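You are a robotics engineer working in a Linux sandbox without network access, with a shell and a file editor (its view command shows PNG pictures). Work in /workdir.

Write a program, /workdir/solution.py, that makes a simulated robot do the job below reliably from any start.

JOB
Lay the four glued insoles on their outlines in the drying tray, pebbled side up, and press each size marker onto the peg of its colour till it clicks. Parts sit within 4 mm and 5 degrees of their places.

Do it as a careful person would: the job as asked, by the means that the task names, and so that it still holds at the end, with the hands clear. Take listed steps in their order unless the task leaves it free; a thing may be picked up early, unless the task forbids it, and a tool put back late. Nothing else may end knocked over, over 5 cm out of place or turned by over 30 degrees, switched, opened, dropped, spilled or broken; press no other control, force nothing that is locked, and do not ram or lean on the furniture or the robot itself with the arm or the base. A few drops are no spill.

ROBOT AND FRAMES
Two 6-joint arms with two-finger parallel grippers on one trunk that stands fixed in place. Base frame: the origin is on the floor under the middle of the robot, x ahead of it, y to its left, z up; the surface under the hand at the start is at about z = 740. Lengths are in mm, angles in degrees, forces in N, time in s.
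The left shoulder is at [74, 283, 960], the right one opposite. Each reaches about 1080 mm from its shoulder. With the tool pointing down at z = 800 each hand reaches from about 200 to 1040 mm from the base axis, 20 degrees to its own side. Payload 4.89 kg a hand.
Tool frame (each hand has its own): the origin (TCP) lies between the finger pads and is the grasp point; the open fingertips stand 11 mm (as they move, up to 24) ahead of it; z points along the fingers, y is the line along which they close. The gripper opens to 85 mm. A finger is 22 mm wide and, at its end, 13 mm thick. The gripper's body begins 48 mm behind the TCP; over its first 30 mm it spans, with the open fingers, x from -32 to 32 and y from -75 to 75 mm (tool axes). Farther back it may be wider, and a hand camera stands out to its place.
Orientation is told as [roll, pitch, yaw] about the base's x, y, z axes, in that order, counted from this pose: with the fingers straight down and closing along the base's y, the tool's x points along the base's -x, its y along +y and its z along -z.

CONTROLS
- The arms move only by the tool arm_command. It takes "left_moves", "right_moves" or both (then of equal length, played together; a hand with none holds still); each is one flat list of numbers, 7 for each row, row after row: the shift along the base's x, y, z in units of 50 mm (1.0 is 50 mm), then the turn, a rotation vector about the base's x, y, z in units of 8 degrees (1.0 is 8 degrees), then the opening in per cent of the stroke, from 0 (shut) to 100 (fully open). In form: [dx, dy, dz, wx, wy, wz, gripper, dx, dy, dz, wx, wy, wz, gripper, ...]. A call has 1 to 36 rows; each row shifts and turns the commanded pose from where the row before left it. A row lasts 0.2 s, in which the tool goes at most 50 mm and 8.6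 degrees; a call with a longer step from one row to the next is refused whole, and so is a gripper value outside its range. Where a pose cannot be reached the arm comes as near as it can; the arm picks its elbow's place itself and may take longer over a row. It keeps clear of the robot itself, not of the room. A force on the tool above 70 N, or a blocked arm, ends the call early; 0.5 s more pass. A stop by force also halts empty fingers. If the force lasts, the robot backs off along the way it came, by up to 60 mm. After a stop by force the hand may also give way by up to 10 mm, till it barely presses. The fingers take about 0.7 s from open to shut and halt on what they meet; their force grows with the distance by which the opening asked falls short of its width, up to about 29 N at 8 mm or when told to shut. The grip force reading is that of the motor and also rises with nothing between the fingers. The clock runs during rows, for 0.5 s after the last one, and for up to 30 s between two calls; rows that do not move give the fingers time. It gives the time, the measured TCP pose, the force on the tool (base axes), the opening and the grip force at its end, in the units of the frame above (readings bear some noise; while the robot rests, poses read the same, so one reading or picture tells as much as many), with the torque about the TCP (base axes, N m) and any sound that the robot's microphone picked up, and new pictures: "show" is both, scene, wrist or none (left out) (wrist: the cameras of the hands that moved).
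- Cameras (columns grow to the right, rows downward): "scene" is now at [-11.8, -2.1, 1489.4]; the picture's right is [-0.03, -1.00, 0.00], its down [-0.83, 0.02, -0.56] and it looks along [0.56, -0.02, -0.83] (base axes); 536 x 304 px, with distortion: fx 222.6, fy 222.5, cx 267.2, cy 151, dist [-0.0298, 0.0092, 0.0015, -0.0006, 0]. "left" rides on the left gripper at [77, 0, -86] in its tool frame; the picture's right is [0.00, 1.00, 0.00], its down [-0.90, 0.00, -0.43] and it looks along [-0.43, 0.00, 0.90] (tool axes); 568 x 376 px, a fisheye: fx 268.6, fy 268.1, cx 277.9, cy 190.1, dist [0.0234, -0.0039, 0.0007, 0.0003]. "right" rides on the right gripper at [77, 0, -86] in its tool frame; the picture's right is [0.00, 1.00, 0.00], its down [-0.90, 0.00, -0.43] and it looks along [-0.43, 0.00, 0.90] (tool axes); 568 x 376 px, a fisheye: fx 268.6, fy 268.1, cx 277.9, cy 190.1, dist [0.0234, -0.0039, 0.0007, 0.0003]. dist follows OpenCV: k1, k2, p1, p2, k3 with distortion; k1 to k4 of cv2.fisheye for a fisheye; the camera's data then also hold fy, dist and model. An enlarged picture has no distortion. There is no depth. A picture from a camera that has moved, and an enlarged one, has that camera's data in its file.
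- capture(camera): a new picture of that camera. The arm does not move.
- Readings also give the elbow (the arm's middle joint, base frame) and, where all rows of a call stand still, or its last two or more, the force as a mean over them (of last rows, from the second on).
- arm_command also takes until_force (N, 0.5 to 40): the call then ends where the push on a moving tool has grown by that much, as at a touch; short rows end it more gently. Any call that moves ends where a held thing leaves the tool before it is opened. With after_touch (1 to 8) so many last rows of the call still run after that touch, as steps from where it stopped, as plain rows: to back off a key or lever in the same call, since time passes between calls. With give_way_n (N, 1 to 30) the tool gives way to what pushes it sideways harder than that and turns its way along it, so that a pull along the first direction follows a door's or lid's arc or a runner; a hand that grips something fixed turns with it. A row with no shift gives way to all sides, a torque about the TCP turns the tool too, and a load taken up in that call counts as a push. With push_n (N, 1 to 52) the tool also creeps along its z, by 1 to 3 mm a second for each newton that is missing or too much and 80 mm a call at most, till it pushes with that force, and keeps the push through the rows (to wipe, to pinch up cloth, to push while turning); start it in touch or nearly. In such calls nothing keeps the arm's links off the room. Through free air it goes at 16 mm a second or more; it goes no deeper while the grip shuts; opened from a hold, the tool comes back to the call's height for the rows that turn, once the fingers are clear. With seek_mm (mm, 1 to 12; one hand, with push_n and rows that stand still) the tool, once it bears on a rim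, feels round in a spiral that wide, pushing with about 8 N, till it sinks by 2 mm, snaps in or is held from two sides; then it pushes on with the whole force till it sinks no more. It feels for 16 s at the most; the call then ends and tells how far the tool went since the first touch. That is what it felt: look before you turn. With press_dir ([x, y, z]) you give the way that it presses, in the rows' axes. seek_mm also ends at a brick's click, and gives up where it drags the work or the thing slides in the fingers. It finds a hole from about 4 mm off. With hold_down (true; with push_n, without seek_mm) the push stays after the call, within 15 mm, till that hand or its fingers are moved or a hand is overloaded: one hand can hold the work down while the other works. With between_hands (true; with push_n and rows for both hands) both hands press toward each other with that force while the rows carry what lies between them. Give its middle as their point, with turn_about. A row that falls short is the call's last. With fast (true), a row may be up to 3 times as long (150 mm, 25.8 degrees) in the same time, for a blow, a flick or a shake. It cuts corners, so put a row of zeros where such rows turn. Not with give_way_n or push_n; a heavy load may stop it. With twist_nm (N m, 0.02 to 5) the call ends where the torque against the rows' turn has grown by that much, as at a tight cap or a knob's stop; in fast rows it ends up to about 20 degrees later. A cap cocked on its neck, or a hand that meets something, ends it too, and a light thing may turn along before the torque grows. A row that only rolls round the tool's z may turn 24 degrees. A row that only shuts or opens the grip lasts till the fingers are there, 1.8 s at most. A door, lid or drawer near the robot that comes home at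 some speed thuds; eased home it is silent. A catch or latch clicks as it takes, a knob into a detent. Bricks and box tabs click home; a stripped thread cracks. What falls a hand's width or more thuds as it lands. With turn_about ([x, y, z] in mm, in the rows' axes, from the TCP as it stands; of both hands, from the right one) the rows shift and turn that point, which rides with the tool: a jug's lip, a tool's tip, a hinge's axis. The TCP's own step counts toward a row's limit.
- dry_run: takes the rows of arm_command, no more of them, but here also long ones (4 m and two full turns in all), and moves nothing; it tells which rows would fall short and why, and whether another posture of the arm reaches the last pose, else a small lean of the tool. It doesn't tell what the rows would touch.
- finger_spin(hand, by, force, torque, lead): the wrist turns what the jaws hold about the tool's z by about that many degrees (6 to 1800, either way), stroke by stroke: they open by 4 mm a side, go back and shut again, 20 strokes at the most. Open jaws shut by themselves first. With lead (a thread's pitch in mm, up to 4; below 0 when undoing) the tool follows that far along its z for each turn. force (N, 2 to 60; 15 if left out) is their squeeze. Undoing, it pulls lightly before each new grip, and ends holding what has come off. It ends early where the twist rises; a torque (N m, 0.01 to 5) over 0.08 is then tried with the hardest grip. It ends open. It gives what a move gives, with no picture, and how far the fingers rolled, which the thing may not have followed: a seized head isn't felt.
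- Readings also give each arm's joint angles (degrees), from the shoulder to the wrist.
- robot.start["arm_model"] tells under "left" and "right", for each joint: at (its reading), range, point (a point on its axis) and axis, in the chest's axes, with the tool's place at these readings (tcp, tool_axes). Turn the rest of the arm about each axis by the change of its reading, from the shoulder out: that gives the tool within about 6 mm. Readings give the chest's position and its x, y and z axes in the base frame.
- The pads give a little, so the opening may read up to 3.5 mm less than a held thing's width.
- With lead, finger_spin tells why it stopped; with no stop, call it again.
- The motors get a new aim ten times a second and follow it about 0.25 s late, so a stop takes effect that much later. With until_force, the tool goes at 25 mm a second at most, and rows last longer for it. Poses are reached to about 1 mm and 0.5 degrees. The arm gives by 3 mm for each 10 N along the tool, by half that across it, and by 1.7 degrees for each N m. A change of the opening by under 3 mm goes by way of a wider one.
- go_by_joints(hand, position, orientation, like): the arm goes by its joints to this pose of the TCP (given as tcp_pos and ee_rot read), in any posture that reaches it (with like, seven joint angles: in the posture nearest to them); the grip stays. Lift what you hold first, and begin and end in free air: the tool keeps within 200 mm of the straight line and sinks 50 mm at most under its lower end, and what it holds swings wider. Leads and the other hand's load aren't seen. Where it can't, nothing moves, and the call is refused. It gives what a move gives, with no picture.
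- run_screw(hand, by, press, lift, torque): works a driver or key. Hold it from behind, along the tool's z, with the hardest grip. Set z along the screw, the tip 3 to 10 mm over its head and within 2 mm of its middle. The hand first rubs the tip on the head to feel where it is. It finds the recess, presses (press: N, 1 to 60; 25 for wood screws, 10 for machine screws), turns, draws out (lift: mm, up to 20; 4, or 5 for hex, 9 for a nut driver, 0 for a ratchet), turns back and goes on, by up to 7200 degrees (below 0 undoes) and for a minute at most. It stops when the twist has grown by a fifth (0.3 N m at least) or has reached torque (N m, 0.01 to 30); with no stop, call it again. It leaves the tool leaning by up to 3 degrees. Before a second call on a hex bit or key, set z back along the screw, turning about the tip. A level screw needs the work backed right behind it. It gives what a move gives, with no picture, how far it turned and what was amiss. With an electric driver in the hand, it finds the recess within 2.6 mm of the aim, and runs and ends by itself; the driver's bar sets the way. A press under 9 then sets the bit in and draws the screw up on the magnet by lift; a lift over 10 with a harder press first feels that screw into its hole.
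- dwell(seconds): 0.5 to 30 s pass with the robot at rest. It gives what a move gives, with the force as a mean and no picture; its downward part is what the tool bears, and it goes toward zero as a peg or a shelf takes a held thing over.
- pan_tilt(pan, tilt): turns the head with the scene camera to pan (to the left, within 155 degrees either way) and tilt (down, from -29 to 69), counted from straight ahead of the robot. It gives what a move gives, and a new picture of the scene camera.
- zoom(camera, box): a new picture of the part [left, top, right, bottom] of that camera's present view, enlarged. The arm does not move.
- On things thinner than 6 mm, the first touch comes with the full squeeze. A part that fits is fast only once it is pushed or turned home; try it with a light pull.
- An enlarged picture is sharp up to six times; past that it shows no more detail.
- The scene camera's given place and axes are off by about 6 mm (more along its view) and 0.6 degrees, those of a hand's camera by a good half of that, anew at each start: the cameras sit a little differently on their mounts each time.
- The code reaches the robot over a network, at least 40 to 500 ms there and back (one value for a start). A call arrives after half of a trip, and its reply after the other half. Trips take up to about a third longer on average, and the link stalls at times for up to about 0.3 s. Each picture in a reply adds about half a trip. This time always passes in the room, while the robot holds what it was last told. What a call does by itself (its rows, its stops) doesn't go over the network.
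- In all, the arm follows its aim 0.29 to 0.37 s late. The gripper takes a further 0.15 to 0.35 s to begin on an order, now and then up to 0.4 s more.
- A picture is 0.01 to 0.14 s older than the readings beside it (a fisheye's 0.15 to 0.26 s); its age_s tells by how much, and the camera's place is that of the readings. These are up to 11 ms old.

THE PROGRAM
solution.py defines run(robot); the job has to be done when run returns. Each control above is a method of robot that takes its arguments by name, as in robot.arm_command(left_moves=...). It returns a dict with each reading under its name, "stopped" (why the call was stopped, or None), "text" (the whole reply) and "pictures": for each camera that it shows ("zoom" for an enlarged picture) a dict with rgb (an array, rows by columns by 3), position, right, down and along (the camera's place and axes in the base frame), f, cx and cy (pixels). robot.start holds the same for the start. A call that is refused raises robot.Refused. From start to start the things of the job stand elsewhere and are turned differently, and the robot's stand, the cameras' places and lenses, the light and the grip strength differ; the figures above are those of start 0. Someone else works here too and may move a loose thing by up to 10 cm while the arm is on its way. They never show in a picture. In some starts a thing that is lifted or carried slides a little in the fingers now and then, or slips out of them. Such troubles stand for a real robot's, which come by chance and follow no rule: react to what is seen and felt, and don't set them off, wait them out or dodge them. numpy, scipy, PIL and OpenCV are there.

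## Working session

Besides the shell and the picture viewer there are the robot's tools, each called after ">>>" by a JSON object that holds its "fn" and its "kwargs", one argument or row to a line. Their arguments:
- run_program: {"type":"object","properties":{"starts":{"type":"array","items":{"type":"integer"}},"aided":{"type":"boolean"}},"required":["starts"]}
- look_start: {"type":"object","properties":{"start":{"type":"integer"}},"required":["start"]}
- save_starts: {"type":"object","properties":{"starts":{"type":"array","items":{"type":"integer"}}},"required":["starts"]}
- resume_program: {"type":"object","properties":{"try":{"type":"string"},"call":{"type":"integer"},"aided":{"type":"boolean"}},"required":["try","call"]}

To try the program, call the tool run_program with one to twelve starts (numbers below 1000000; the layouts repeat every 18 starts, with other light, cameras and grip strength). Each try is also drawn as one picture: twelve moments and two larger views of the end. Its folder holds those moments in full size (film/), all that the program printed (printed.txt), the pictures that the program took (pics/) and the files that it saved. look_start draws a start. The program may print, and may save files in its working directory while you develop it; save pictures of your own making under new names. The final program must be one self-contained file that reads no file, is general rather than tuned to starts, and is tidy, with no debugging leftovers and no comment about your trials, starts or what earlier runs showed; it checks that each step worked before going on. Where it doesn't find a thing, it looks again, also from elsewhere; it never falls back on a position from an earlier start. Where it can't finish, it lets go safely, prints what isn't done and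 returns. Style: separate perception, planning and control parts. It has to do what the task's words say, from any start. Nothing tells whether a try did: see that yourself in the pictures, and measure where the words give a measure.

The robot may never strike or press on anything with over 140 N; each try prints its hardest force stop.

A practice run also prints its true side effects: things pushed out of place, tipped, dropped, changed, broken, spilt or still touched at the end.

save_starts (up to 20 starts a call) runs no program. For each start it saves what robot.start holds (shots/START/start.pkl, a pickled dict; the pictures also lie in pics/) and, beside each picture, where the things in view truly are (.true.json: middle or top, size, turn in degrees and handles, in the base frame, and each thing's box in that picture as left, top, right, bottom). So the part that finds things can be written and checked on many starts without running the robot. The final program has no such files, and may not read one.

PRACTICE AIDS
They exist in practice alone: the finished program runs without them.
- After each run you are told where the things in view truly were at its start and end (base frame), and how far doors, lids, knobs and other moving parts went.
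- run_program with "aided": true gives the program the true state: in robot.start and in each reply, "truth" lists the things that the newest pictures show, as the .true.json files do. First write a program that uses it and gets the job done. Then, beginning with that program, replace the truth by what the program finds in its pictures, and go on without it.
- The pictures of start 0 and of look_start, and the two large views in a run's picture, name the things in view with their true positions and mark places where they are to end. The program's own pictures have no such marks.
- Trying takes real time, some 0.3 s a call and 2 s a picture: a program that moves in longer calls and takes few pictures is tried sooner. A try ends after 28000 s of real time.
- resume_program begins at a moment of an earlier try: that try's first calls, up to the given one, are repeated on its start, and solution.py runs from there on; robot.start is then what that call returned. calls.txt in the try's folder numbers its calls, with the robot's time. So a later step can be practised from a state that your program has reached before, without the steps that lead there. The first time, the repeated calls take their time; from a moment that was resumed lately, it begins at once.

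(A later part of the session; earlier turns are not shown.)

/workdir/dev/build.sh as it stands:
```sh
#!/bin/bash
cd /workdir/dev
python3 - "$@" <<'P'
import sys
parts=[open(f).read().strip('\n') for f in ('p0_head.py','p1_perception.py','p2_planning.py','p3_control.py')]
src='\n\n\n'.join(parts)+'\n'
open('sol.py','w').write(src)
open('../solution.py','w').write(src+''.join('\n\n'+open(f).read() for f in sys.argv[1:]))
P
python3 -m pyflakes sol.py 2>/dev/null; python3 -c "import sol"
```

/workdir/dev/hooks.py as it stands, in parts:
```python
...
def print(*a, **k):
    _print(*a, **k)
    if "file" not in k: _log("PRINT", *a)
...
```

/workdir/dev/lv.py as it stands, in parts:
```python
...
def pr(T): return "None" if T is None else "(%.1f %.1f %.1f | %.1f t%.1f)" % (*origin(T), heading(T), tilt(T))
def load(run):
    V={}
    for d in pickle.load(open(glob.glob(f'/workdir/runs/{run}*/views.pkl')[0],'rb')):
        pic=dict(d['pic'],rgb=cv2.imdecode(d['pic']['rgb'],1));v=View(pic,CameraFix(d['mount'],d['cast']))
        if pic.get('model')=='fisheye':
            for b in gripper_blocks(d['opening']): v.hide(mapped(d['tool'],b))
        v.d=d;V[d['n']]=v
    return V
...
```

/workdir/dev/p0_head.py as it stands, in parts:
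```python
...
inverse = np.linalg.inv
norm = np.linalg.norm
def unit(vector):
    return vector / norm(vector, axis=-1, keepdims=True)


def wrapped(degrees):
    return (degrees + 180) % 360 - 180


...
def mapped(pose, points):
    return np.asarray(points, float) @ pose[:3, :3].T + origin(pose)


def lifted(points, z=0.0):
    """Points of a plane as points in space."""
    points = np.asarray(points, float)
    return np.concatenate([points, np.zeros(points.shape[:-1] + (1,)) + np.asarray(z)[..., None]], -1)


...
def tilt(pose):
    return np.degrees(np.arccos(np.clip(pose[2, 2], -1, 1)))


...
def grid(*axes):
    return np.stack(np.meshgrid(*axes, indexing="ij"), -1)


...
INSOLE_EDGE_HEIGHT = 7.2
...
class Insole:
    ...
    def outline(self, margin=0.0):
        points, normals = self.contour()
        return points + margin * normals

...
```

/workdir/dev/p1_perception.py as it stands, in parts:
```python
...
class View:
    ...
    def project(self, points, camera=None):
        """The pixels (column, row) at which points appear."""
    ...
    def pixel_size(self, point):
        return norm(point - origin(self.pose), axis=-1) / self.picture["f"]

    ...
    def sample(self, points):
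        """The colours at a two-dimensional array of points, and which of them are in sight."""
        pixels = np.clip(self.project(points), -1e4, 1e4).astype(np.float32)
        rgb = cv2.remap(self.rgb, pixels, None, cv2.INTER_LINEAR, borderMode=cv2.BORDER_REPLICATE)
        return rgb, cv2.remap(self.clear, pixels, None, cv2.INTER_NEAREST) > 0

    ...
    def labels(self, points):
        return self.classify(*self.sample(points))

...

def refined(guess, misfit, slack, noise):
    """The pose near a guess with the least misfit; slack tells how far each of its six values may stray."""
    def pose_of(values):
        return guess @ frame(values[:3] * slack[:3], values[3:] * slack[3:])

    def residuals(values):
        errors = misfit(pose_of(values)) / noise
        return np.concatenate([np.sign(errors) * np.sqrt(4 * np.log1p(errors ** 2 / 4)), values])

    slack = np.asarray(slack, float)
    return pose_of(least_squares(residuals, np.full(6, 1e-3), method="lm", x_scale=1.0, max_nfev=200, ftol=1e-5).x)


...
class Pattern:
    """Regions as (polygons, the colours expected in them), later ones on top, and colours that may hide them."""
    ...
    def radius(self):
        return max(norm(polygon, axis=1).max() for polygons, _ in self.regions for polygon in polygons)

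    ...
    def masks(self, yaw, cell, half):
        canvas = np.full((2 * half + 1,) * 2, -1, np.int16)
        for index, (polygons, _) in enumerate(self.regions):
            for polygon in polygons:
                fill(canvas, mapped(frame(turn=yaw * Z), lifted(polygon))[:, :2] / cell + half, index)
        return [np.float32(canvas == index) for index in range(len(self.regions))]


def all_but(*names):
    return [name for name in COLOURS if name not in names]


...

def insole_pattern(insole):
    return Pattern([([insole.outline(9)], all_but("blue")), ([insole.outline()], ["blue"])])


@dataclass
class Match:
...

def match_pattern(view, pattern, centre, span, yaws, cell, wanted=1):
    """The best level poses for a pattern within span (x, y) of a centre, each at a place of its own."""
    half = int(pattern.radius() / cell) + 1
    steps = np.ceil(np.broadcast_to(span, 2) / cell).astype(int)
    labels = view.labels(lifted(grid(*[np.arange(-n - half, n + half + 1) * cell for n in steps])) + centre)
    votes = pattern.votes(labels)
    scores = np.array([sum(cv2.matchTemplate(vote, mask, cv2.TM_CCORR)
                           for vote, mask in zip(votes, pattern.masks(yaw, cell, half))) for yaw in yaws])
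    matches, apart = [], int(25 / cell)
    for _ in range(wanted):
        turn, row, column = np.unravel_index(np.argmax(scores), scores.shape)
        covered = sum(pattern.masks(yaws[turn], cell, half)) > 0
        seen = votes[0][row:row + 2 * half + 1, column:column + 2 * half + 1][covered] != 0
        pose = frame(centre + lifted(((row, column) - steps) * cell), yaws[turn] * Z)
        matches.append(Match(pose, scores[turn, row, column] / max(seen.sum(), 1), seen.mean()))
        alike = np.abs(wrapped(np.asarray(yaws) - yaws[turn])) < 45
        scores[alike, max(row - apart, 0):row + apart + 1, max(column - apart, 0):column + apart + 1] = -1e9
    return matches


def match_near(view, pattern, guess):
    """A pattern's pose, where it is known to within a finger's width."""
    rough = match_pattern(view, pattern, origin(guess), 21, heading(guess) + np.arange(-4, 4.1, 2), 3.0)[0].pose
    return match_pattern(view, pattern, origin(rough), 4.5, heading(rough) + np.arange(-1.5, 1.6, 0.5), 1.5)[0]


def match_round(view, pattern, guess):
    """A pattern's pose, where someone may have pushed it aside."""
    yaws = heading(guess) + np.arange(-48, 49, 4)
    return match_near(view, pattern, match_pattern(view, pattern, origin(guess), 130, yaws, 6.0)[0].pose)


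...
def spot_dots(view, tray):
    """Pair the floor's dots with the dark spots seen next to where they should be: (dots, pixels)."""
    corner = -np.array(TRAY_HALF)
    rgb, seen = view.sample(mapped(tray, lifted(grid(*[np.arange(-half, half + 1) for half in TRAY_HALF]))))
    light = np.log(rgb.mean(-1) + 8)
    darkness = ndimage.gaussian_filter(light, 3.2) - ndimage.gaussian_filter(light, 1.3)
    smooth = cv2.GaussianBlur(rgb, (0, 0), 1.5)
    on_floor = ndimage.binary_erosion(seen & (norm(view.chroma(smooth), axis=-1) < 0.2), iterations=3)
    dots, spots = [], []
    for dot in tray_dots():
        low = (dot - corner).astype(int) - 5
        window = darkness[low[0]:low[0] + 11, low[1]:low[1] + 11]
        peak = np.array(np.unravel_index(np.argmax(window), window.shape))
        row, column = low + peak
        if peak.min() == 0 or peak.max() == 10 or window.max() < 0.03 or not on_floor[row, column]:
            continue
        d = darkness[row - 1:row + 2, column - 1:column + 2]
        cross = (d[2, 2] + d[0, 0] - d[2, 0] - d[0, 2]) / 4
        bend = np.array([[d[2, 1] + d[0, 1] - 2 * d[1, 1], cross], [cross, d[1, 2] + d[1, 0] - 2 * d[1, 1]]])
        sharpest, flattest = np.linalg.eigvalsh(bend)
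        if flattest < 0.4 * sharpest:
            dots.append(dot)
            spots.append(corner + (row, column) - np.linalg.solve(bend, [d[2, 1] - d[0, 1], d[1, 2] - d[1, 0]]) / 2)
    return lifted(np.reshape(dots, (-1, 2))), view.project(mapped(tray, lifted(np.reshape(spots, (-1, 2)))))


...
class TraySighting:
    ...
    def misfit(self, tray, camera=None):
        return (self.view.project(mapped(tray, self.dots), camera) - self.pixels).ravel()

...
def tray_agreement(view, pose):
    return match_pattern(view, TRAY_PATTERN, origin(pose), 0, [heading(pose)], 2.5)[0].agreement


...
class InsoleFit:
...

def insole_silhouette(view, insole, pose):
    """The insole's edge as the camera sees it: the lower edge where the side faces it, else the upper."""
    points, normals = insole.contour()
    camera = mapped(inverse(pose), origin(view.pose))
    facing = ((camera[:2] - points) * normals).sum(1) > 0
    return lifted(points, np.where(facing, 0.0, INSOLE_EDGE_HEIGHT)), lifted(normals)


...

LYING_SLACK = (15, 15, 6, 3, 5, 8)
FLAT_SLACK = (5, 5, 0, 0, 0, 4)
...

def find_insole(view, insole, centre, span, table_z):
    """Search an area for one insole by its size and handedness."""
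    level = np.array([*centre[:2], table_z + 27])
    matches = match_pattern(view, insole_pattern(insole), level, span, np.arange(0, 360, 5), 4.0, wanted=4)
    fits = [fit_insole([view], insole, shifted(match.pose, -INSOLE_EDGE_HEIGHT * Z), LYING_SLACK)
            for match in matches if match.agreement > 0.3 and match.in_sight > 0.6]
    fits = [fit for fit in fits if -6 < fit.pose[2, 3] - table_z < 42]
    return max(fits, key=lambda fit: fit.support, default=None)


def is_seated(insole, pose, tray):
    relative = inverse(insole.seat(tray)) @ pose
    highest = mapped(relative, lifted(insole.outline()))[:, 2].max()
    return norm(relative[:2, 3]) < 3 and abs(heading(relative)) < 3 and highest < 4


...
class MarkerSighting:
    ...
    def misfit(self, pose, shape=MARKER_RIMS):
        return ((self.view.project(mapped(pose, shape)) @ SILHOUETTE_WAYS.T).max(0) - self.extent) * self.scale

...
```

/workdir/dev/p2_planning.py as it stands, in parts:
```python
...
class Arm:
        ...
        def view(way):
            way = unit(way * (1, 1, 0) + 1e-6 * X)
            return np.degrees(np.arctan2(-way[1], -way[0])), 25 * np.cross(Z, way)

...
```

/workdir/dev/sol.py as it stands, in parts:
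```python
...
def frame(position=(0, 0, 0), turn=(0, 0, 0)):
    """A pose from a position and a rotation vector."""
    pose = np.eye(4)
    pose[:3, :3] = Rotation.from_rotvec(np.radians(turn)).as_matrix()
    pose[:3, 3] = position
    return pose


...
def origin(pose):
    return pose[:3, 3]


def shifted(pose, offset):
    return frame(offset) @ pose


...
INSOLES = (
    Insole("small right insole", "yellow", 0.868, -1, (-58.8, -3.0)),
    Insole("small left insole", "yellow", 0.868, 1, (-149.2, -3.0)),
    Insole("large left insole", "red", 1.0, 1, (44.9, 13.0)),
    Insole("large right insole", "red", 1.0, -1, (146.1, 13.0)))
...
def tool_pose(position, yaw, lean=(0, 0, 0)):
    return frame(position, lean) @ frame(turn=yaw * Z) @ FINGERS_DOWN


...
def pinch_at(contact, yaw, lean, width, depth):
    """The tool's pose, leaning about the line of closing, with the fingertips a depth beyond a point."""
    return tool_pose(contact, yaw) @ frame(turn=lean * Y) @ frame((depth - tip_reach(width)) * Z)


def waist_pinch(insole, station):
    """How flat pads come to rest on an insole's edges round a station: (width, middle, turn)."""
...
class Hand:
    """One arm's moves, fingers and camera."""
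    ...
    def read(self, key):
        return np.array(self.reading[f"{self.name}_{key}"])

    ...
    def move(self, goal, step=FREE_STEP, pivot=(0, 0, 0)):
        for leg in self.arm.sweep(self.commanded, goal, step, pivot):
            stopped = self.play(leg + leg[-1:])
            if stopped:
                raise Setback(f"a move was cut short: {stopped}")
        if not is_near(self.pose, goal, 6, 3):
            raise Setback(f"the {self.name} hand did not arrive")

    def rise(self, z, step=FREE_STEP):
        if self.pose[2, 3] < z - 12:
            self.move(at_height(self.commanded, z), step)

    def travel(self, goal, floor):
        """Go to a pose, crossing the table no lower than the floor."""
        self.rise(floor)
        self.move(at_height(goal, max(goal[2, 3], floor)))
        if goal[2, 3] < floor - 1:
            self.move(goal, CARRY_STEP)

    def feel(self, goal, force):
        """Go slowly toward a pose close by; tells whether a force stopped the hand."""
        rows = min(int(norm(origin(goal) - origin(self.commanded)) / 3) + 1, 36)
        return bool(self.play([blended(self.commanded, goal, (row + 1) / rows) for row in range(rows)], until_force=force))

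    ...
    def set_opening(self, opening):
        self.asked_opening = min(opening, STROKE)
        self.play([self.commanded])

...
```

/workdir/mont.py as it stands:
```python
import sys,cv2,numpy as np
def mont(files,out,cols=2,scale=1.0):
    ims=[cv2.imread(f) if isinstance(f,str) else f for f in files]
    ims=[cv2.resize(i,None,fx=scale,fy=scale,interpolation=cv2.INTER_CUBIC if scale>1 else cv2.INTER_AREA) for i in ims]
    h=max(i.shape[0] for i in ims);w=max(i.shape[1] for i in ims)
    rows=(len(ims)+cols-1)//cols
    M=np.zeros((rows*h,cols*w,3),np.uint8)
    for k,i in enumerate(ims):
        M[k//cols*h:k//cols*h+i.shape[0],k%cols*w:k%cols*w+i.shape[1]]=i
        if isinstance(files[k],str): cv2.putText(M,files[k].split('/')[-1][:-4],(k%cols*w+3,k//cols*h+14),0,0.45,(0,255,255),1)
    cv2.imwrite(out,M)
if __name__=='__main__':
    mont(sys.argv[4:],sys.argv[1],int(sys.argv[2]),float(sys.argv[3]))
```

View /workdir/pics/a.png

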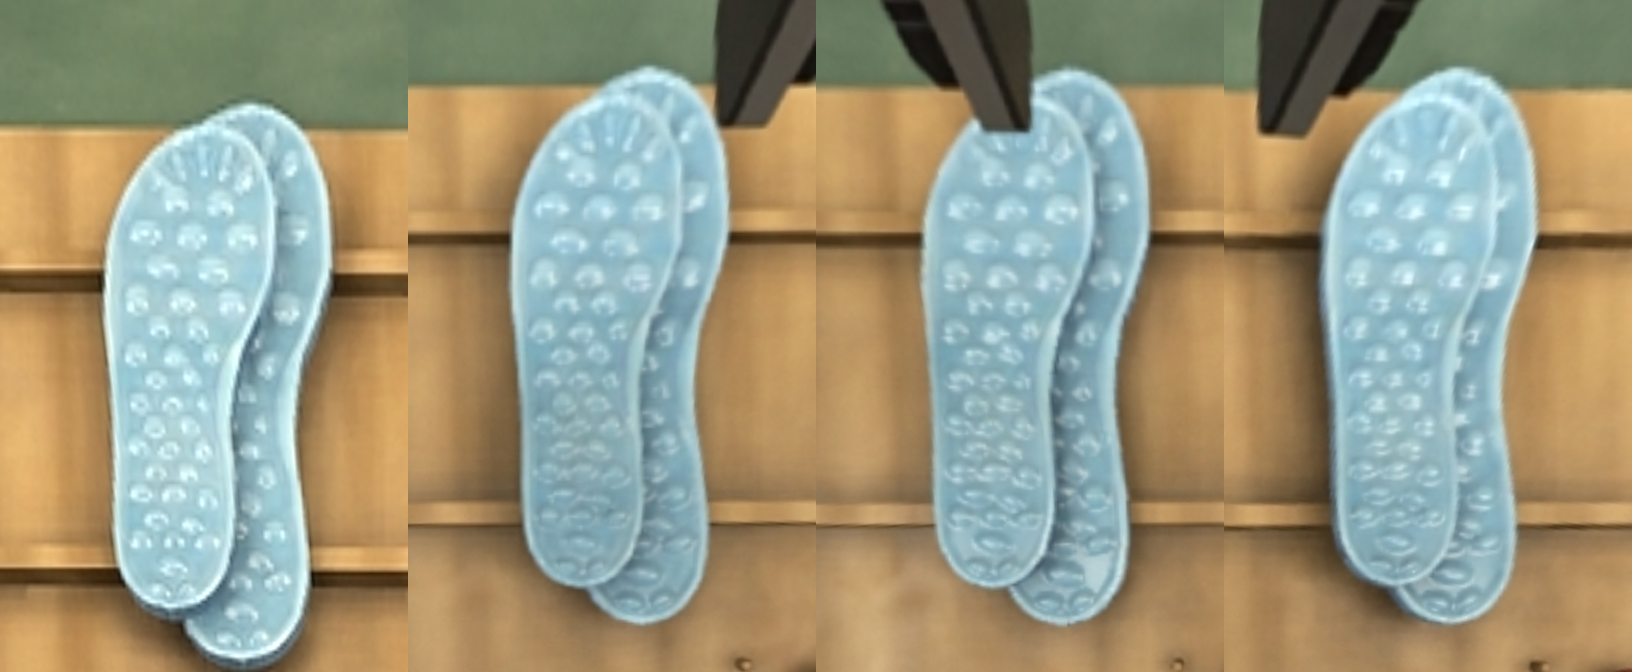

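View /workdir/pics/b.png

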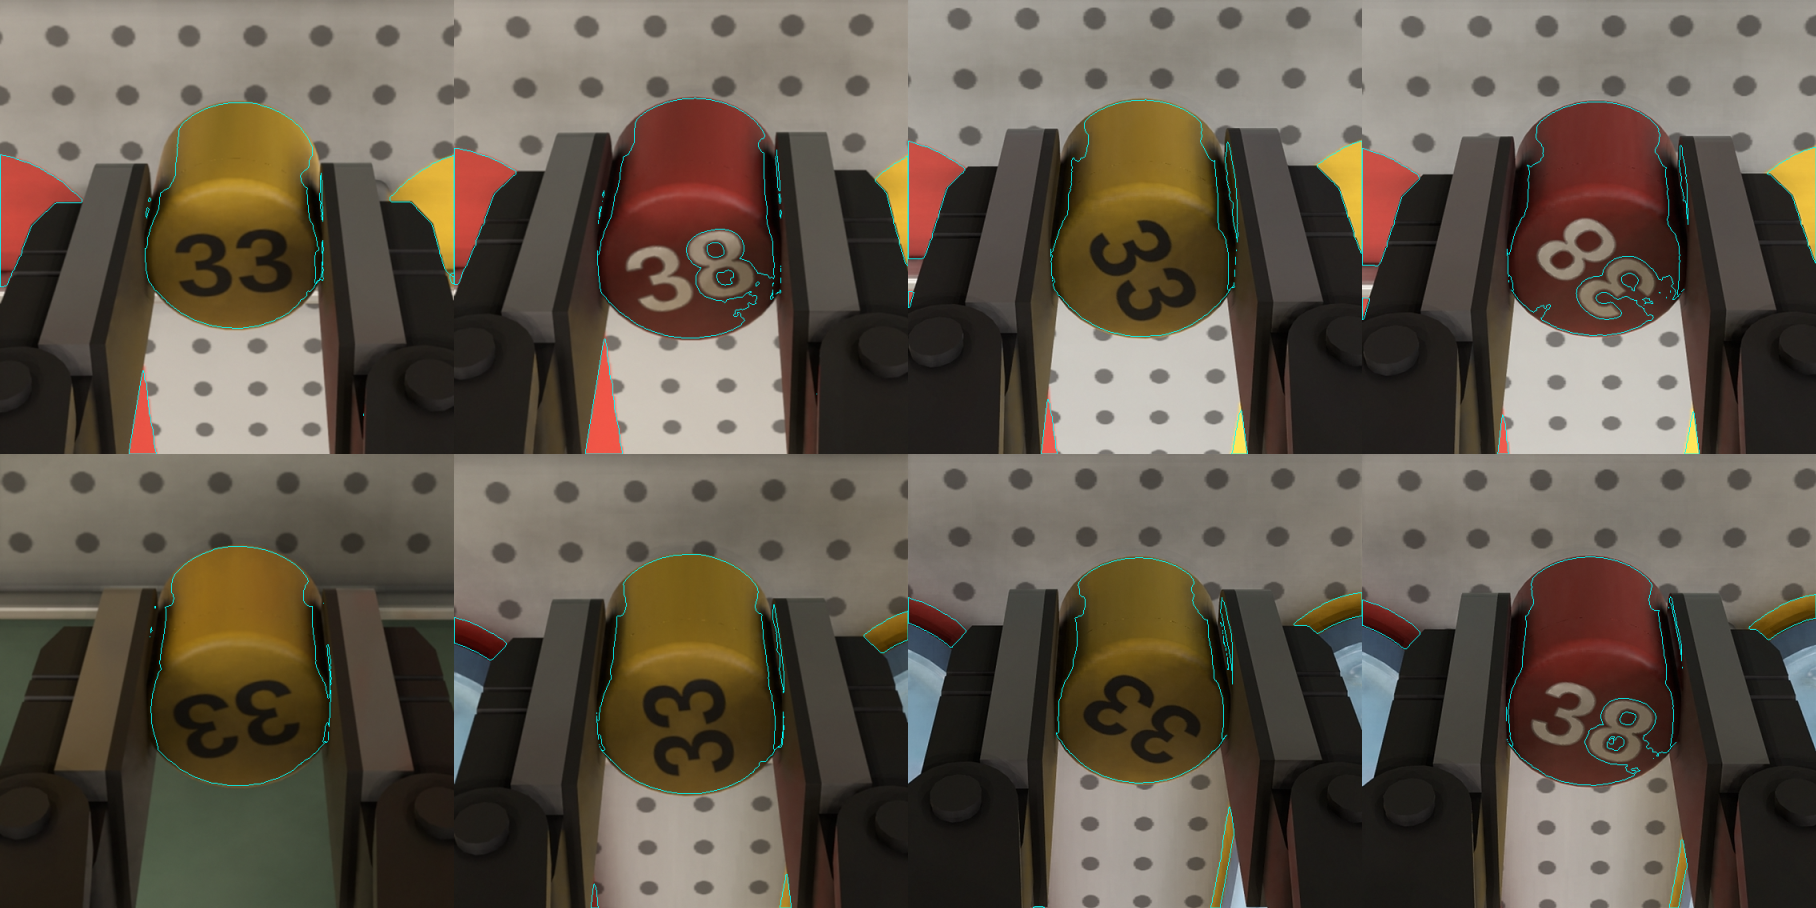

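```bash
cd /workdir/dev; cat > exp.py <<'E'
def run(robot):
    hand = Hand(robot, "right")
    def truth(tag):
        c = robot.capture(camera="right")
        T = {x["name"]: x for x in c["truth"]}
        print(tag, np.round(origin(hand.pose), 1), "F", hand.read("wrist_force"), "op", hand.read("opening"), hand.reading.get("heard"), hand.reading.get("stopped"), [(n[:7], x["centre"], x["yaw"], x["tilt"]) for n, x in T.items() if n.endswith("t insole")])
        return T
    def pose(T, ins):
        x = T[ins.name]; return frame((*x["centre"][:2], x["centre"][2] - 4.3), x["yaw"] * Z)
    def take(T, ins, depth):
        w, mid, turn = waist_pinch(ins, -31 * ins.scale)
        tool = pose(T, ins) @ pinch_at(mid, 90 + turn, 0, w, depth)
        hand.set_opening(w + 14); hand.travel(shifted(tool, 25 * Z), 840); hand.feel(tool, 3); truth("down"); hand.set_opening(0)
        return w
    SR, SL, LL, LR = INSOLES
    hand.travel(tool_pose((550, 200, 880), 0), 880); T = truth("start")
    w = take(T, SL, 3)
    hand.move(shifted(hand.commanded, 40 * Z), 10)
    dy = T[LL.name]["centre"][1] + 22 - T[SL.name]["centre"][1]
    hand.move(shifted(hand.commanded, dy * Y), 24); hand.set_opening(w + 8); hand.rise(880); robot.dwell(seconds=30); T = truth("dropped")
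    take(T, SL, -2)
    try:
        for i in range(3):
            hand.move(shifted(hand.commanded, 10 * Z), 5); truth("lifted")
        hand.move(shifted(hand.commanded, -dy * Y), 24); truth("carried")
        hand.feel(shifted(hand.commanded, -45 * Z), 2)
    except Setback as e: print(e)
    hand.set_opening(w + 8); hand.rise(880); T = truth("set down")
    hand.set_opening(0)
    top = origin(pose(T, SR)) + (9 + 24) * Z
    hand.travel(tool_pose(top + 10 * Z, 0), 840); hand.feel(tool_pose(top - 6 * Z, 0), 2); truth("touch")
    try:
        for i in range(3):
            hand.move(shifted(hand.commanded, 10 * Z), 5); truth("lifted from glue")
    except Setback as e: print(e)
    hand.set_opening(60); truth("opened")
    hand.rise(900); truth("end")
E
./build.sh exp.py
```

```text
(no output)
```

>>> {"fn": "run_program", "kwargs": {
  "starts": [12],
  "aided": true
}}

```text
start 12: the program crashed; ended at 4 s after 1 calls; force stops 0; side effects: none; picture: runs/012_start12/film.png
truly, at the start (base frame, mm): drying tray middle [595.0, -246.0, 753.0], turned -90.0 degrees; small left insole middle [577.0, 234.0, 764.0], turned -92.0 degrees; small right insole middle [585.0, 30.0, 764.0], turned -91.0 degrees; large left insole middle [581.0, 132.0, 764.0], turned -88.0 degrees; large right insole middle [581.0, 340.0, 764.0], turned -89.0 degrees; size marker middle [401.0, 144.0, 751.0], turned 134.0 degrees; size marker middle [428.0, 38.0, 759.0], turned -167.0 degrees; insole board middle [565.0, 185.0, 750.0], turned -90.0 degrees; sample label middle [733.0, 555.0, 815.0], turned -90.0 degrees; green-banded insole pair middle [538.0, 570.0, 749.0], turned 178.0 degrees; orange-banded insole pair middle [632.0, 569.0, 749.0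], turned -178.0 degrees; yellow-banded insole pair middle [444.0, 569.0, 749.0], turned -177.0 degrees; label feeder middle [771.0, 554.0, 777.0], turned -90.0 degrees; drying tray leaflet middle [907.0, -24.0, 873.0], turned -97.0 degrees
truly, at the end (base frame, mm): drying tray middle [595.0, -246.0, 753.0], turned -90.0 degrees; small left insole middle [577.0, 234.0, 764.0], turned -92.0 degrees; small right insole middle [585.0, 30.0, 764.0], turned -91.0 degrees; large left insole middle [581.0, 132.0, 764.0], turned -88.0 degrees; large right insole middle [581.0, 340.0, 764.0], turned -89.0 degrees; size marker middle [401.0, 144.0, 751.0], turned 134.0 degrees; size marker middle [428.0, 38.0, 759.0], turned -167.0 degrees; insole board middle [565.0, 185.0, 750.0], turned -90.0 degrees; sample label middle [733.0, 555.0, 815.0], turned -90.0 degrees; drying tray leaflet middle [907.0, -24.0, 873.0], turned -97.0 degrees; green-banded insole pair middle [538.0, 570.0, 749.0], turned 178.0 degrees; orange-banded insole pair middle [632.0, 569.0, 749.0], turned -178.0 degrees; yellow-banded insole pair middle [444.0, 569.0, 749.0], turned -177.0 degrees; label feeder middle [771.0, 554.0, 777.0], turned -90.0 degrees
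Traceback (most recent call last):
  File "solution.py", line 1720, in run
    hand.travel(tool_pose((550, 200, 880), 0), 880); T = truth("start")
    ~~~~~~~~~~~^^^^^^^^^^^^^^^^^^^^^^^^^^^^^^^^^^^^
  File "solution.py", line 1176, in travel
    self.move(at_height(goal, max(goal[2, 3], floor)))
    ~~~~~~~~~^^^^^^^^^^^^^^^^^^^^^^^^^^^^^^^^^^^^^^^^^
  File "solution.py", line 1167, in move
    raise Setback(f"the {self.name} hand did not arrive")
<run_path>.Setback: the right hand did not arrive
```

```bash
cd /workdir/dev; sed -i 's/    hand = Hand(robot, "right")$/    hand = Hand(robot, "right"); Hand(robot, "left").park(740)/' exp.py; ./build.sh exp.py
```

```text
(no output)
```

>>> {"fn": "run_program", "kwargs": {
  "starts": [12],
  "aided": true
}}

```text
start 12: the program ran to its end; ended at 109 s after 48 calls; force stops 0; side effects: none; picture: runs/013_start12/film.png
truly, at the start (base frame, mm): drying tray middle [595.0, -246.0, 753.0], turned -90.0 degrees; small left insole middle [577.0, 234.0, 764.0], turned -92.0 degrees; small right insole middle [585.0, 30.0, 764.0], turned -91.0 degrees; large left insole middle [581.0, 132.0, 764.0], turned -88.0 degrees; large right insole middle [581.0, 340.0, 764.0], turned -89.0 degrees; size marker middle [401.0, 144.0, 751.0], turned 134.0 degrees; size marker middle [428.0, 38.0, 759.0], turned -167.0 degrees; insole board middle [565.0, 185.0, 750.0], turned -90.0 degrees; sample label middle [733.0, 555.0, 815.0], turned -90.0 degrees; green-banded insole pair middle [538.0, 570.0, 749.0], turned 178.0 degrees; orange-banded insole pair middle [632.0, 569.0, 749.0], turned -178.0 degrees; yellow-banded insole pair middle [444.0, 569.0, 749.0], turned -177.0 degrees; label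 feeder middle [771.0, 554.0, 777.0], turned -90.0 degrees; drying tray leaflet middle [907.0, -24.0, 873.0], turned -97.0 degrees
truly, at the end (base frame, mm): drying tray middle [595.0, -246.0, 753.0], turned -90.0 degrees; small left insole middle [576.0, 233.0, 764.0], turned -93.0 degrees; small right insole middle [585.0, 30.0, 764.0], turned -91.0 degrees; large left insole middle [581.0, 132.0, 764.0], turned -88.0 degrees; large right insole middle [581.0, 340.0, 764.0], turned -89.0 degrees; size marker middle [401.0, 144.0, 751.0], turned 134.0 degrees; size marker middle [428.0, 38.0, 759.0], turned -168.0 degrees; insole board middle [565.0, 185.0, 750.0], turned -90.0 degrees; yellow-banded insole pair middle [444.0, 569.0, 749.0], turned -177.0 degrees; green-banded insole pair middle [538.0, 570.0, 749.0], turned 178.0 degrees; drying tray leaflet middle [907.0, -24.0, 873.0], turned -97.0 degrees; sample box right inner wall middle [540.0, 753.0, 741.0], turned to 0.0 degrees (shut 90.0, open 0.0); sample box right wall top middle [540.0, 792.0, 741.0], turned to 0.0 degrees (shut 90.0, open 0.0); orange-banded insole pair middle [632.0, 569.0, 749.0], turned -178.0 degrees; sample box right front ear middle [448.0, 847.0, 741.0], turned to -0.0 degrees (shut 90.0, open 0.0); sample box right outer wall middle [540.0, 832.0, 741.0], turned to -0.0 degrees (shut 90.0, open 0.0)
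truly, parts that move: sample box right inner wall turns from 90 (shut) to 0 (open) degrees: 0 at the start, 0 to 0 on the way, 0 at the end; sample box right wall top turns from 90 (shut) to 0 (open) degrees: 0 at the start, 0 to 0 on the way, 0 at the end; sample box right front ear turns from 90 (shut) to 0 (open) degrees: -0 at the start, -0 to -0 on the way, -0 at the end; sample box right outer wall turns from 90 (shut) to 0 (open) degrees: -0 at the start, -0 to -0 on the way, -0 at the end; sample box right back ear turns from 90 (shut) to 0 (open) degrees: 0 at the start, 0 to 0 on the way, 0 at the end
('large l', [581.0, 132.0, 764.0], -88.0, 0), ('large r', [581.0, 340.0, 764.0], -89.0, 0)]
lifted [549.3 158.8 821.3] F [-0.5  0.2 -0.5] op 51.3 None None [('small l', [577.0, 153.0, 803.0], -93.0, 0), ('small r', [585.0, 30.0, 764.0], -91.0, 0), ('large l', [581.0, 132.0, 764.0], -88.0, 0), ('large r', [581.0, 340.0, 764.0], -89.0, 0)]
carried [548.7 237.8 820.8] F [ 0.5 -0.2 -0.2] op 51.3 None None [('small l', [576.0, 232.0, 803.0], -93.0, 0), ('small r', [585.0, 30.0, 764.0], -91.0, 0), ('large l', [581.0, 132.0, 764.0], -88.0, 0), ('large r', [581.0, 340.0, 764.0], -89.0, 0)]
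set down [548.4 238.3 880.1] F [0.  0.6 0.2] op 58.9 None None [('small l', [576.0, 233.0, 764.0], -93.0, 0), ('small r', [585.0, 30.0, 764.0], -91.0, 0), ('large l', [581.0, 132.0, 764.0], -88.0, 0), ('large r', [581.0, 340.0, 764.0], -89.0, 0)]
touch [584.7  30.1 792.6] F [-0.7  0.7  0.5] op 0.0 None stopped in row 6 (right hand): the force on the tool changed by as much as was asked; the commanded pose now lies on the row's line, as far along as the tool got [('small l', [576.0, 233.0, 764.0], -93.0, 0), ('small r', [585.0, 30.0, 764.0], -91.0, 0), ('large l', [581.0, 132.0, 764.0], -88.0, 0), ('large r', [581.0, 340.0, 764.0], -89.0, 0)]
lifted from glue [585.5  30.1 802.2] F [-0.5  0.2 -0.6] op 0.0 None None [('small l', [576.0, 233.0, 764.0], -93.0, 0), ('small r', [585.0, 30.0, 764.0], -91.0, 0), ('large l', [581.0, 132.0, 764.0], -88.0, 0), ('large r', [581.0, 340.0, 764.0], -89.0, 0)]
lifted from glue [585.5  30.  812.9] F [0.1 0.7 0.6] op 0.0 None None [('small l', [576.0, 233.0, 764.0], -93.0, 0), ('small r', [585.0, 30.0, 764.0], -91.0, 0), ('large l', [581.0, 132.0, 764.0], -88.0, 0), ('large r', [581.0, 340.0, 764.0], -89.0, 0)]
lifted from glue [584.9  30.  822.4] F [ 0.2 -0.6  0.5] op 0.0 None None [('small l', [576.0, 233.0, 764.0], -93.0, 0), ('small r', [585.0, 30.0, 764.0], -91.0, 0), ('large l', [581.0, 132.0, 764.0], -88.0, 0), ('large r', [581.0, 340.0, 764.0], -89.0, 0)]
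opened [584.9  30.  822.4] F [-0.2 -1.  -0.4] op 59.5 None None [('small l', [576.0, 233.0, 764.0], -93.0, 0), ('small r', [585.0, 30.0, 764.0], -91.0, 0), ('large l', [581.0, 132.0, 764.0], -88.0, 0), ('large r', [581.0, 340.0, 764.0], -89.0, 0)]
end [585.1  29.9 899.5] F [-0.3  1.   0.1] op 59.6 None None [('small l', [576.0, 233.0, 764.0], -93.0, 0), ('small r', [585.0, 30.0, 764.0], -91.0, 0), ('large l', [581.0, 132.0, 764.0], -88.0, 0), ('large r', [581.0, 340.0, 764.0], -89.0, 0)]
```

```bash
cd /workdir; ls pics | head -50; ls runs/002_start1/pics runs/003_start0/pics | head -30
```

```text
a.png
all0.png
all1.png
b.png
runs/002_start1/pics:
000_left.json
000_left.png
000_right.json
000_right.png
000_scene.json
000_scene.png

runs/003_start0/pics:
000_left.json
000_left.png
000_right.json
000_right.png
000_scene.json
000_scene.png
002_zoom.json
002_zoom.png
003_zoom.json
003_zoom.png
004_zoom.json
004_zoom.png
007_right.json
007_right.png
008_zoom.json
008_zoom.png
012_right.json
012_right.png
013_zoom.json
013_zoom.png
015_left.json
```

```bash
cd /workdir; python3 mont.py pics/a.png 2 1.3 runs/003_start0/pics/002_zoom.png runs/003_start0/pics/003_zoom.png runs/003_start0/pics/004_zoom.png runs/003_start0/pics/008_zoom.png
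```

```text
(no output)
```

View /workdir/pics/a.png

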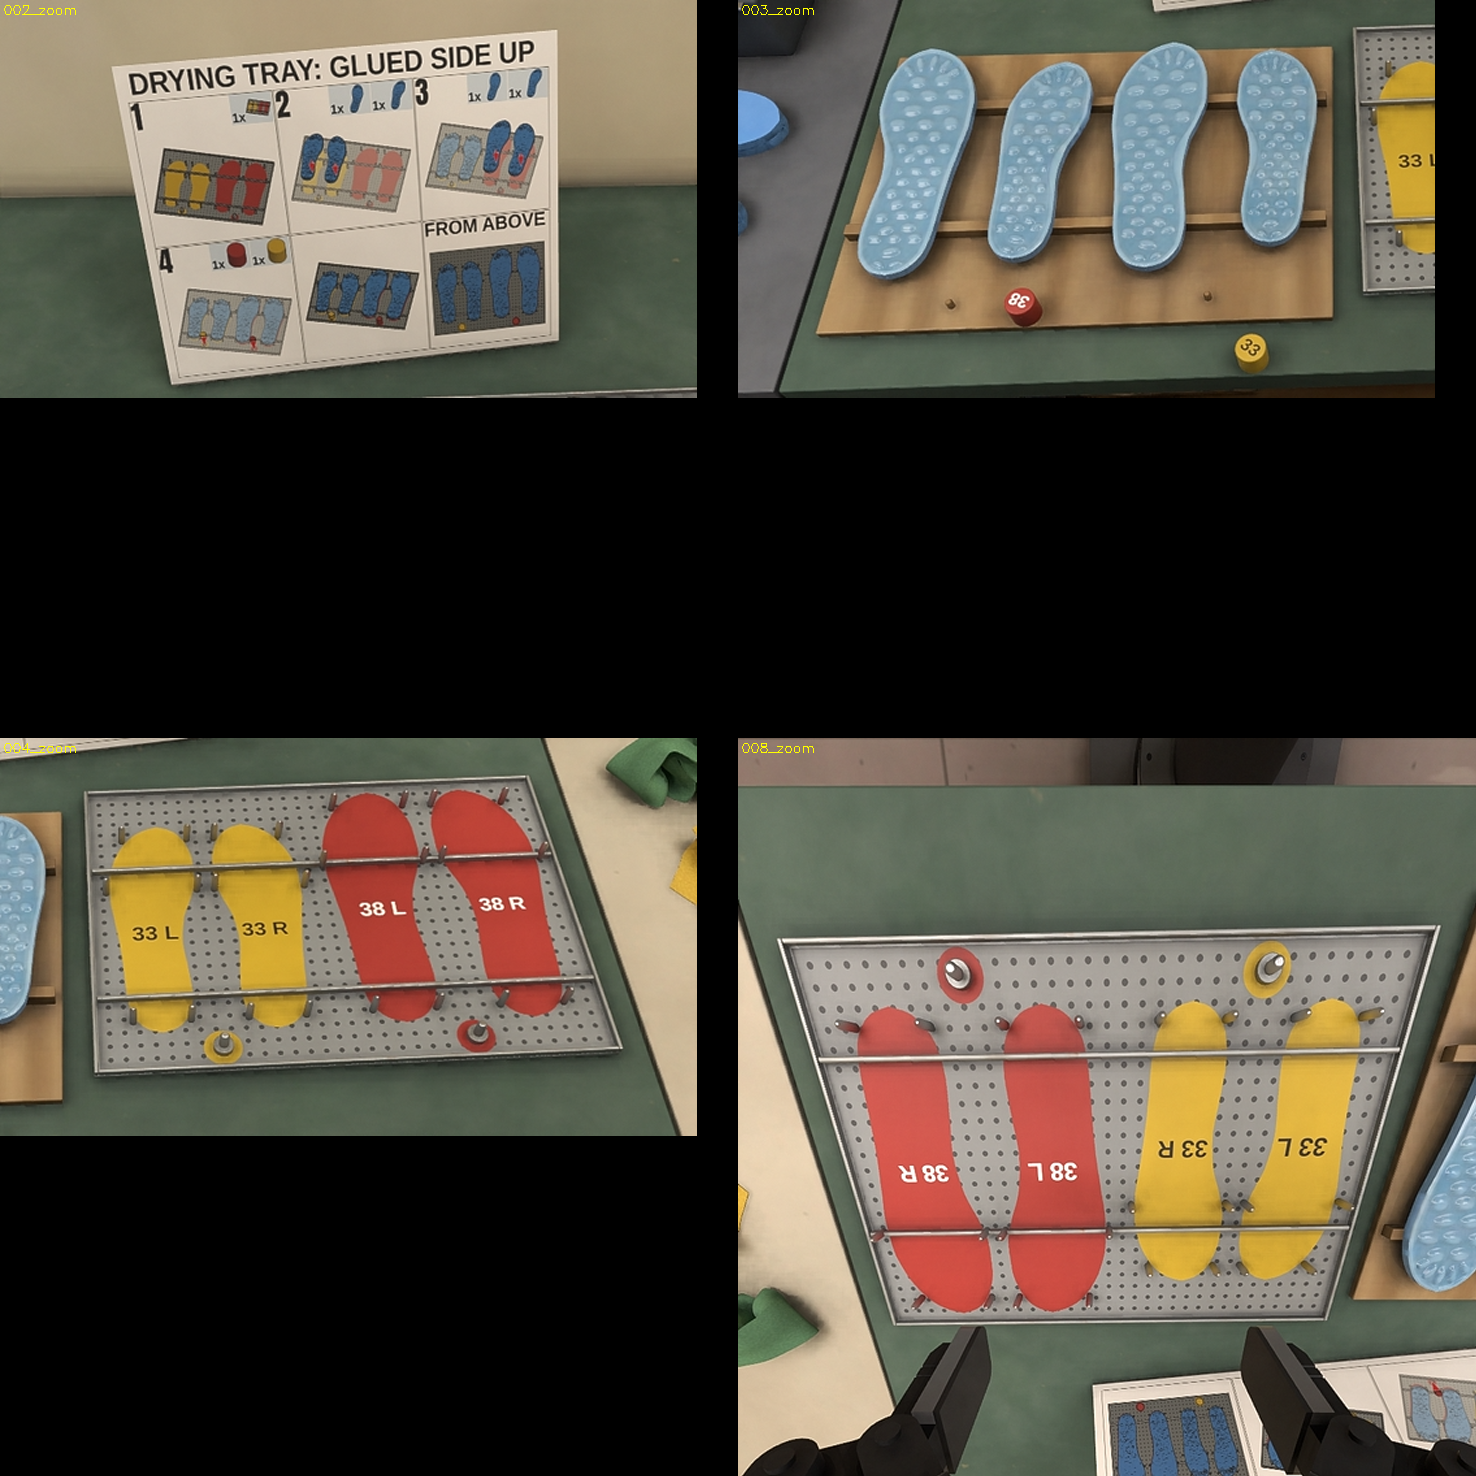

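```bash
cd /workdir/dev; cat > ed.py <<'E'
def sub(f, a, b):
    s = open(f).read(); assert s.count(a) == 1, (f, a, s.count(a)); open(f, 'w').write(s.replace(a, b))
def between(f, a, b, new):
    s = open(f).read(); assert s.count(a) == 1, (f, a, s.count(a)); i = s.index(a); j = s.index(b, i) if b else len(s); open(f, 'w').write(s[:i] + new + s[j:])
P0, P1, P2, P3, H = 'p0_head.py', 'p1_perception.py', 'p2_planning.py', 'p3_control.py', 'hooks.py'
E
mkdir -p bak1; cp p?_*.py hooks.py bak1/; cat t_head.py | head -40; python3 - <<'E'
from ed import *
between(P1, "def insole_silhouette", "LYING_SLACK =", '''def blueness(view, rgb):
    chroma = view.chroma(rgb)
    return np.clip(chroma[..., 1] - chroma[..., 0], -0.3, 0.36)


def lightness(rgb):
    return np.log(rgb.mean(-1) + 8)


def edge_offsets(view, points, normals, reach, on_blue):
    """Where the edge lies along each normal: (offsets, whether it was found, whether it is in sight).

    The edge is where blue ends; or, on blue, where a light rim gives way to the shade on another insole.
    """
    step = 0.25
    offsets = np.arange(-reach - 2, reach + 2 + step / 2, step)
    rgb, seen = view.sample(points[:, None] + normals[:, None] * offsets[:, None])
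    blue = ndimage.gaussian_filter1d(blueness(view, rgb), 2, axis=1)
    profile = ndimage.gaussian_filter(lightness(rgb), (1.2, 2), mode=("wrap", "nearest")) if on_blue else blue
    fall, drop = -np.gradient(profile, axis=1)[:, 7:-7], profile[:, :-14] - profile[:, 14:]
    usable = seen[:, :-14] & seen[:, 7:-7] & seen[:, 14:]
    is_edge = (blue[:, :-14] > 0.17) & ((blue[:, 14:] >= 0.2) == on_blue) & (drop > 0.13)
    strength = np.where(usable & is_edge, fall, 0)
    best = np.argmax(strength * np.exp(-0.5 * (offsets[7:-7] / reach) ** 2), axis=1)
    weights = np.maximum(fall, 0) * (np.abs(np.arange(fall.shape[1]) - best[:, None]) <= 4) + 1e-9
    found = strength[np.arange(len(best)), best] > 0.005
    return weights @ offsets[7:-7] / weights.sum(1), found, usable[:, usable.shape[1] // 2]


def edge_misfit(view, insole, pose, reach):
    """Find the insole's edge near a pose: (how far another pose misses each edge point, the points in sight)."""
    contour, outward = insole.contour()
    normals = lifted(outward) @ pose[:3, :3].T
    side_in_sight = ((mapped(inverse(pose), origin(view.pose))[:2] - contour) * outward).sum(1) > 0
    outer = lifted(contour, np.where(side_in_sight, 0.0, INSOLE_EDGE_HEIGHT))
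    rim = lifted(contour, INSOLE_EDGE_HEIGHT)
    outer_offsets, on_outer, in_sight = edge_offsets(view, mapped(pose, outer), normals, reach, False)
    rim_offsets, on_rim, _ = edge_offsets(view, mapped(pose, rim), normals, reach, True)
    found, local = on_outer | on_rim, np.where(on_outer[:, None], outer, rim)
    points = mapped(pose, local)
    pixels = view.project(points + normals * np.where(on_outer, outer_offsets, rim_offsets)[:, None])[found]
    along = view.project(points + np.cross(pose[:3, 2], normals)) - view.project(points)
    across = (unit(along[:, ::-1] * (1, -1)) * (view.pixel_size(points) * np.where(on_outer, 1, 0.6))[:, None])[found]
    return (lambda other: ((view.project(mapped(other, local[found])) - pixels) * across).sum(1)), in_sight.sum()


def fit_insole(views, insole, guess, slack, reaches=(8, 4, 2.5, 2)):
    """Fit the insole's edge to one or more views. Support is the share of its visible edge that fits."""
    pose = guess
    for reach in reaches:
        misfits, visible = zip(*[edge_misfit(view, insole, pose, reach) for view in views])
        pose = refined(guess, lambda p: np.concatenate([misfit(p) for misfit in misfits]), slack, max(reach / 4, 0.5))
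    support = min((np.abs(misfit(pose)) < 0.9).sum() / max(total, 50) for misfit, total in zip(misfits, visible))
    return InsoleFit(pose, min(support, 1.0))


''')
between(P1, "def find_insole", "def is_seated", '''def insole_candidates(view, insole, centre, span, wanted):
    """Level poses within span of a centre at which the insole's outline best follows the edges in a view."""
    cell, yaws = 3.0, np.arange(0, 360, 4)
    half = int(norm(insole.outline(), axis=1).max() / cell) + 2
    steps, points = level_grid(centre, span, half, cell)
    rgb, seen = view.sample(points)
    blue = np.clip((blueness(view, rgb) - 0.08) / 0.15, 0, 1)
    slopes = [[ndimage.gaussian_filter(image, 0.9, order) for order in ((1, 0), (0, 1))] for image in (blue, lightness(rgb))]
    inward = np.array(slopes[0]) + 2 * np.array(slopes[1]) * ndimage.minimum_filter(blue, 3)
    inward = np.float32(inward / np.maximum(norm(inward, axis=0), 0.12) * ndimage.minimum_filter(seen, 3))

    def score(yaw):
        contour, outward = [mapped(frame(turn=yaw * Z), lifted(part))[:, :2] for part in insole.contour(288)]
        templates = np.zeros((2, 2 * half + 1, 2 * half + 1), np.float32)
        templates[(slice(None), *np.round(contour / cell + half).astype(int).T)] = -outward.T
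        return sum(cv2.matchTemplate(image, template, cv2.TM_CCORR) for image, template in zip(inward, templates))

    peaks = best_peaks(np.array([score(yaw) for yaw in yaws]), yaws, int(12 / cell))
    return [frame(centre + lifted((np.array(index) - steps) * cell), yaw * Z) for yaw, *index in islice(peaks, wanted)]


def find_insole(view, insole, centre, span, table_z):
    """Search an area for one insole by its size and handedness; gives the best fit, or None."""
    fits = [fit_insole([view], insole, shifted(pose, -INSOLE_EDGE_HEIGHT * Z), LYING_SLACK)
            for pose in insole_candidates(view, insole, np.array([*centre[:2], table_z + 29]), span, 4)]
    fits = [fit for fit in fits if -15 < fit.pose[2, 3] - table_z < 55 and tilt(fit.pose) < 25]
    return max(fits, key=lambda fit: fit.support, default=None)


''')
sub(P1, '''def insole_pattern(insole):
    return Pattern([([insole.outline(9)], all_but("blue")), ([insole.outline()], ["blue"])])


''', '')
between(P1, "def match_pattern(", "def match_near", '''def level_grid(centre, span, border, cell):
    """The cells within span (x, y) to either side of a centre, and their points with a border of more cells."""
    steps = np.ceil(np.broadcast_to(span, 2) / cell).astype(int)
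    return steps, lifted(grid(*[np.arange(-n - border, n + border + 1) * cell for n in steps])) + centre


def best_peaks(scores, yaws, apart):
    """The peaks (yaw, row, column) of a stack of scores, the highest first, each at a place of its own."""
    while True:
        turn, row, column = np.unravel_index(np.argmax(scores), scores.shape)
        yield yaws[turn], row, column
        alike = np.abs(wrapped(yaws - yaws[turn])) < 15
        scores[alike, max(row - apart, 0):row + apart + 1, max(column - apart, 0):column + apart + 1] = -np.inf


def match_pattern(view, pattern, centre, span, yaws, cell):
    """The best level pose for a pattern within span of a centre."""
    half = int(pattern.radius() / cell) + 1
    steps, points = level_grid(centre, span, half, cell)
    votes = pattern.votes(view.labels(points))
    scores = np.array([sum(cv2.matchTemplate(vote, mask, cv2.TM_CCORR)
                           for vote, mask in zip(votes, pattern.masks(yaw, cell, half))) for yaw in yaws])
    turn, row, column = np.unravel_index(np.argmax(scores), scores.shape)
    covered = sum(pattern.masks(yaws[turn], cell, half)) > 0
    seen = votes[0][row:row + 2 * half + 1, column:column + 2 * half + 1][covered] != 0
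    pose = frame(centre + lifted(((row, column) - steps) * cell), yaws[turn] * Z)
    return Match(pose, scores.max() / max(seen.sum(), 1), seen.mean())


''')
s = open(P1).read()
s = s.replace("3.0)[0].pose", "3.0).pose").replace("1.5)[0]\n", "1.5)\n").replace("6.0)[0].pose", "6.0).pose").replace("2.5)[0].agreement", "2.5).agreement")
s = s.replace("    light = np.log(rgb.mean(-1) + 8)\n", "    light = lightness(rgb)\n")
a = s.index("def lightness"); b = s.index("def edge_offsets"); f = s[a:b]; s = s[:a] + s[b:]
s = s.replace("def refined(", f + "def refined(")
open(P1, 'w').write(s)
E
./build.sh; cat > t_stack.py <<'E'
from lv import *
C=load('011_start12')
for n in (41,93,100,103,106,109,112):
    v=C[n]
    for ins in INSOLES:
        t=time.time();f=find_insole(v,ins,np.array([565,185 if n<109 else -246,748.]),(250,310),740)
        print(n,ins.name,f and (pr(f.pose),round(f.support,2)),round(time.time()-t,2))
E
python3 t_stack.py
```

```text
import pickle,sys,time,json,glob
from sol import *
np.set_printoptions(precision=1,suppress=True,linewidth=200)
for s in list(range(0,38,3))+[31,37]:
    st=pickle.load(open(f'../shots/{s}/start.pkl','rb'));T=json.load(open(glob.glob(f'../shots/{s}/pics/*scene*.true.json')[0]))['things']
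    g=lambda n:[x for x in T if x['name']==n][0]
    t=time.time();view=View(st['pictures']['scene'],CameraFix());ahead=np.array([520,0,740])
    tray=match_anywhere(view,TRAY_PATTERN,ahead+6*Z,(280,600));view.cast=floor_cast(view,tray.pose)
    board=match_anywhere(view,BOARD_PATTERN,ahead+8*Z,(280,600))
    print(s,'tray',(origin(tray.pose)-g('drying tray')['centre'])[:2],round(wrapped(heading(tray.pose)-g('drying tray')['yaw']),1),round(tray.agreement,2),'board',(origin(board.pose)-g('insole board')['centre'])[:2],round((heading(board.pose)-g('insole board')['yaw']+90)%180-90,1),round(board.agreement,2),np.round(view.cast*100),round(time.time()-t,1))
41 small right insole ('(598.3 -129.6 745.0 | -87.9 t1.1)', np.float64(0.99)) 0.85
41 small left insole ('(565.4 233.8 761.4 | -91.8 t1.9)', np.float64(1.0)) 0.78
41 large left insole ('(569.8 133.2 760.6 | -88.4 t1.4)', np.float64(1.0)) 0.75
41 large right insole ('(571.1 338.7 760.8 | -88.8 t1.6)', np.float64(0.99)) 0.58
93 small right insole ('(551.3 324.5 763.2 | 80.7 t10.0)', np.float64(0.44)) 0.93
93 small left insole ('(573.2 154.9 764.4 | -92.6 t0.9)', np.float64(0.99)) 0.77
93 large left insole ('(560.5 131.9 773.9 | -88.4 t6.2)', np.float64(0.66)) 0.88
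93 large right insole ('(571.5 338.9 760.4 | -88.8 t1.5)', np.float64(0.99)) 0.78
100 small right insole ('(572.4 323.1 791.9 | -88.0 t6.8)', np.float64(0.81)) 0.91
100 small left insole ('(579.5 153.6 770.1 | -92.5 t0.7)', np.float64(0.94)) 1.0
100 large left insole ('(580.0 133.5 766.7 | -89.2 t4.6)', np.float64(0.65)) 1.04
100 large right insole ('(579.2 339.4 761.1 | -89.0 t2.4)', np.float64(0.98)) 0.88
103 small right insole ('(564.2 308.3 792.8 | -90.6 t3.2)', np.float64(1.0)) 0.83
103 small left insole ('(579.3 152.8 769.2 | -92.3 t0.9)', np.float64(1.0)) 0.89
103 large left insole ('(579.5 131.4 762.9 | -88.3 t2.3)', np.float64(0.71)) 0.9
103 large right insole ('(578.3 341.1 757.9 | -90.3 t2.5)', np.float64(0.99)) 0.87
106 small right insole ('(563.3 149.2 764.0 | 97.8 t11.5)', np.float64(0.44)) 1.09
106 small left insole ('(580.8 153.0 767.7 | -92.0 t2.5)', np.float64(0.86)) 0.95
106 large left insole ('(577.9 142.9 772.2 | -88.1 t20.1)', np.float64(0.57)) 0.91
106 large right insole ('(579.5 339.1 763.3 | -88.7 t0.6)', np.float64(1.0)) 0.86
109 small right insole ('(590.7 -186.9 755.5 | -90.7 t0.9)', np.float64(1.0)) 0.8
109 small left insole ('(588.8 -195.2 779.0 | -91.4 t22.8)', np.float64(0.41)) 0.96
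109 large left insole ('(547.4 -197.5 782.9 | 95.3 t10.7)', np.float64(0.42)) 1.13
109 large right insole ('(547.2 -204.7 779.6 | 99.2 t13.0)', np.float64(0.38)) 1.01
112 small right insole ('(591.6 -186.7 754.7 | -90.6 t0.7)', np.float64(0.99)) 0.87
112 small left insole ('(591.1 -184.1 782.9 | -88.1 t13.0)', np.float64(0.44)) 1.17
112 large left insole ('(602.6 -192.8 755.0 | -87.1 t17.5)', np.float64(0.44)) 0.93
112 large right insole ('(552.0 -192.4 788.1 | 100.4 t4.1)', np.float64(0.36)) 0.96
```

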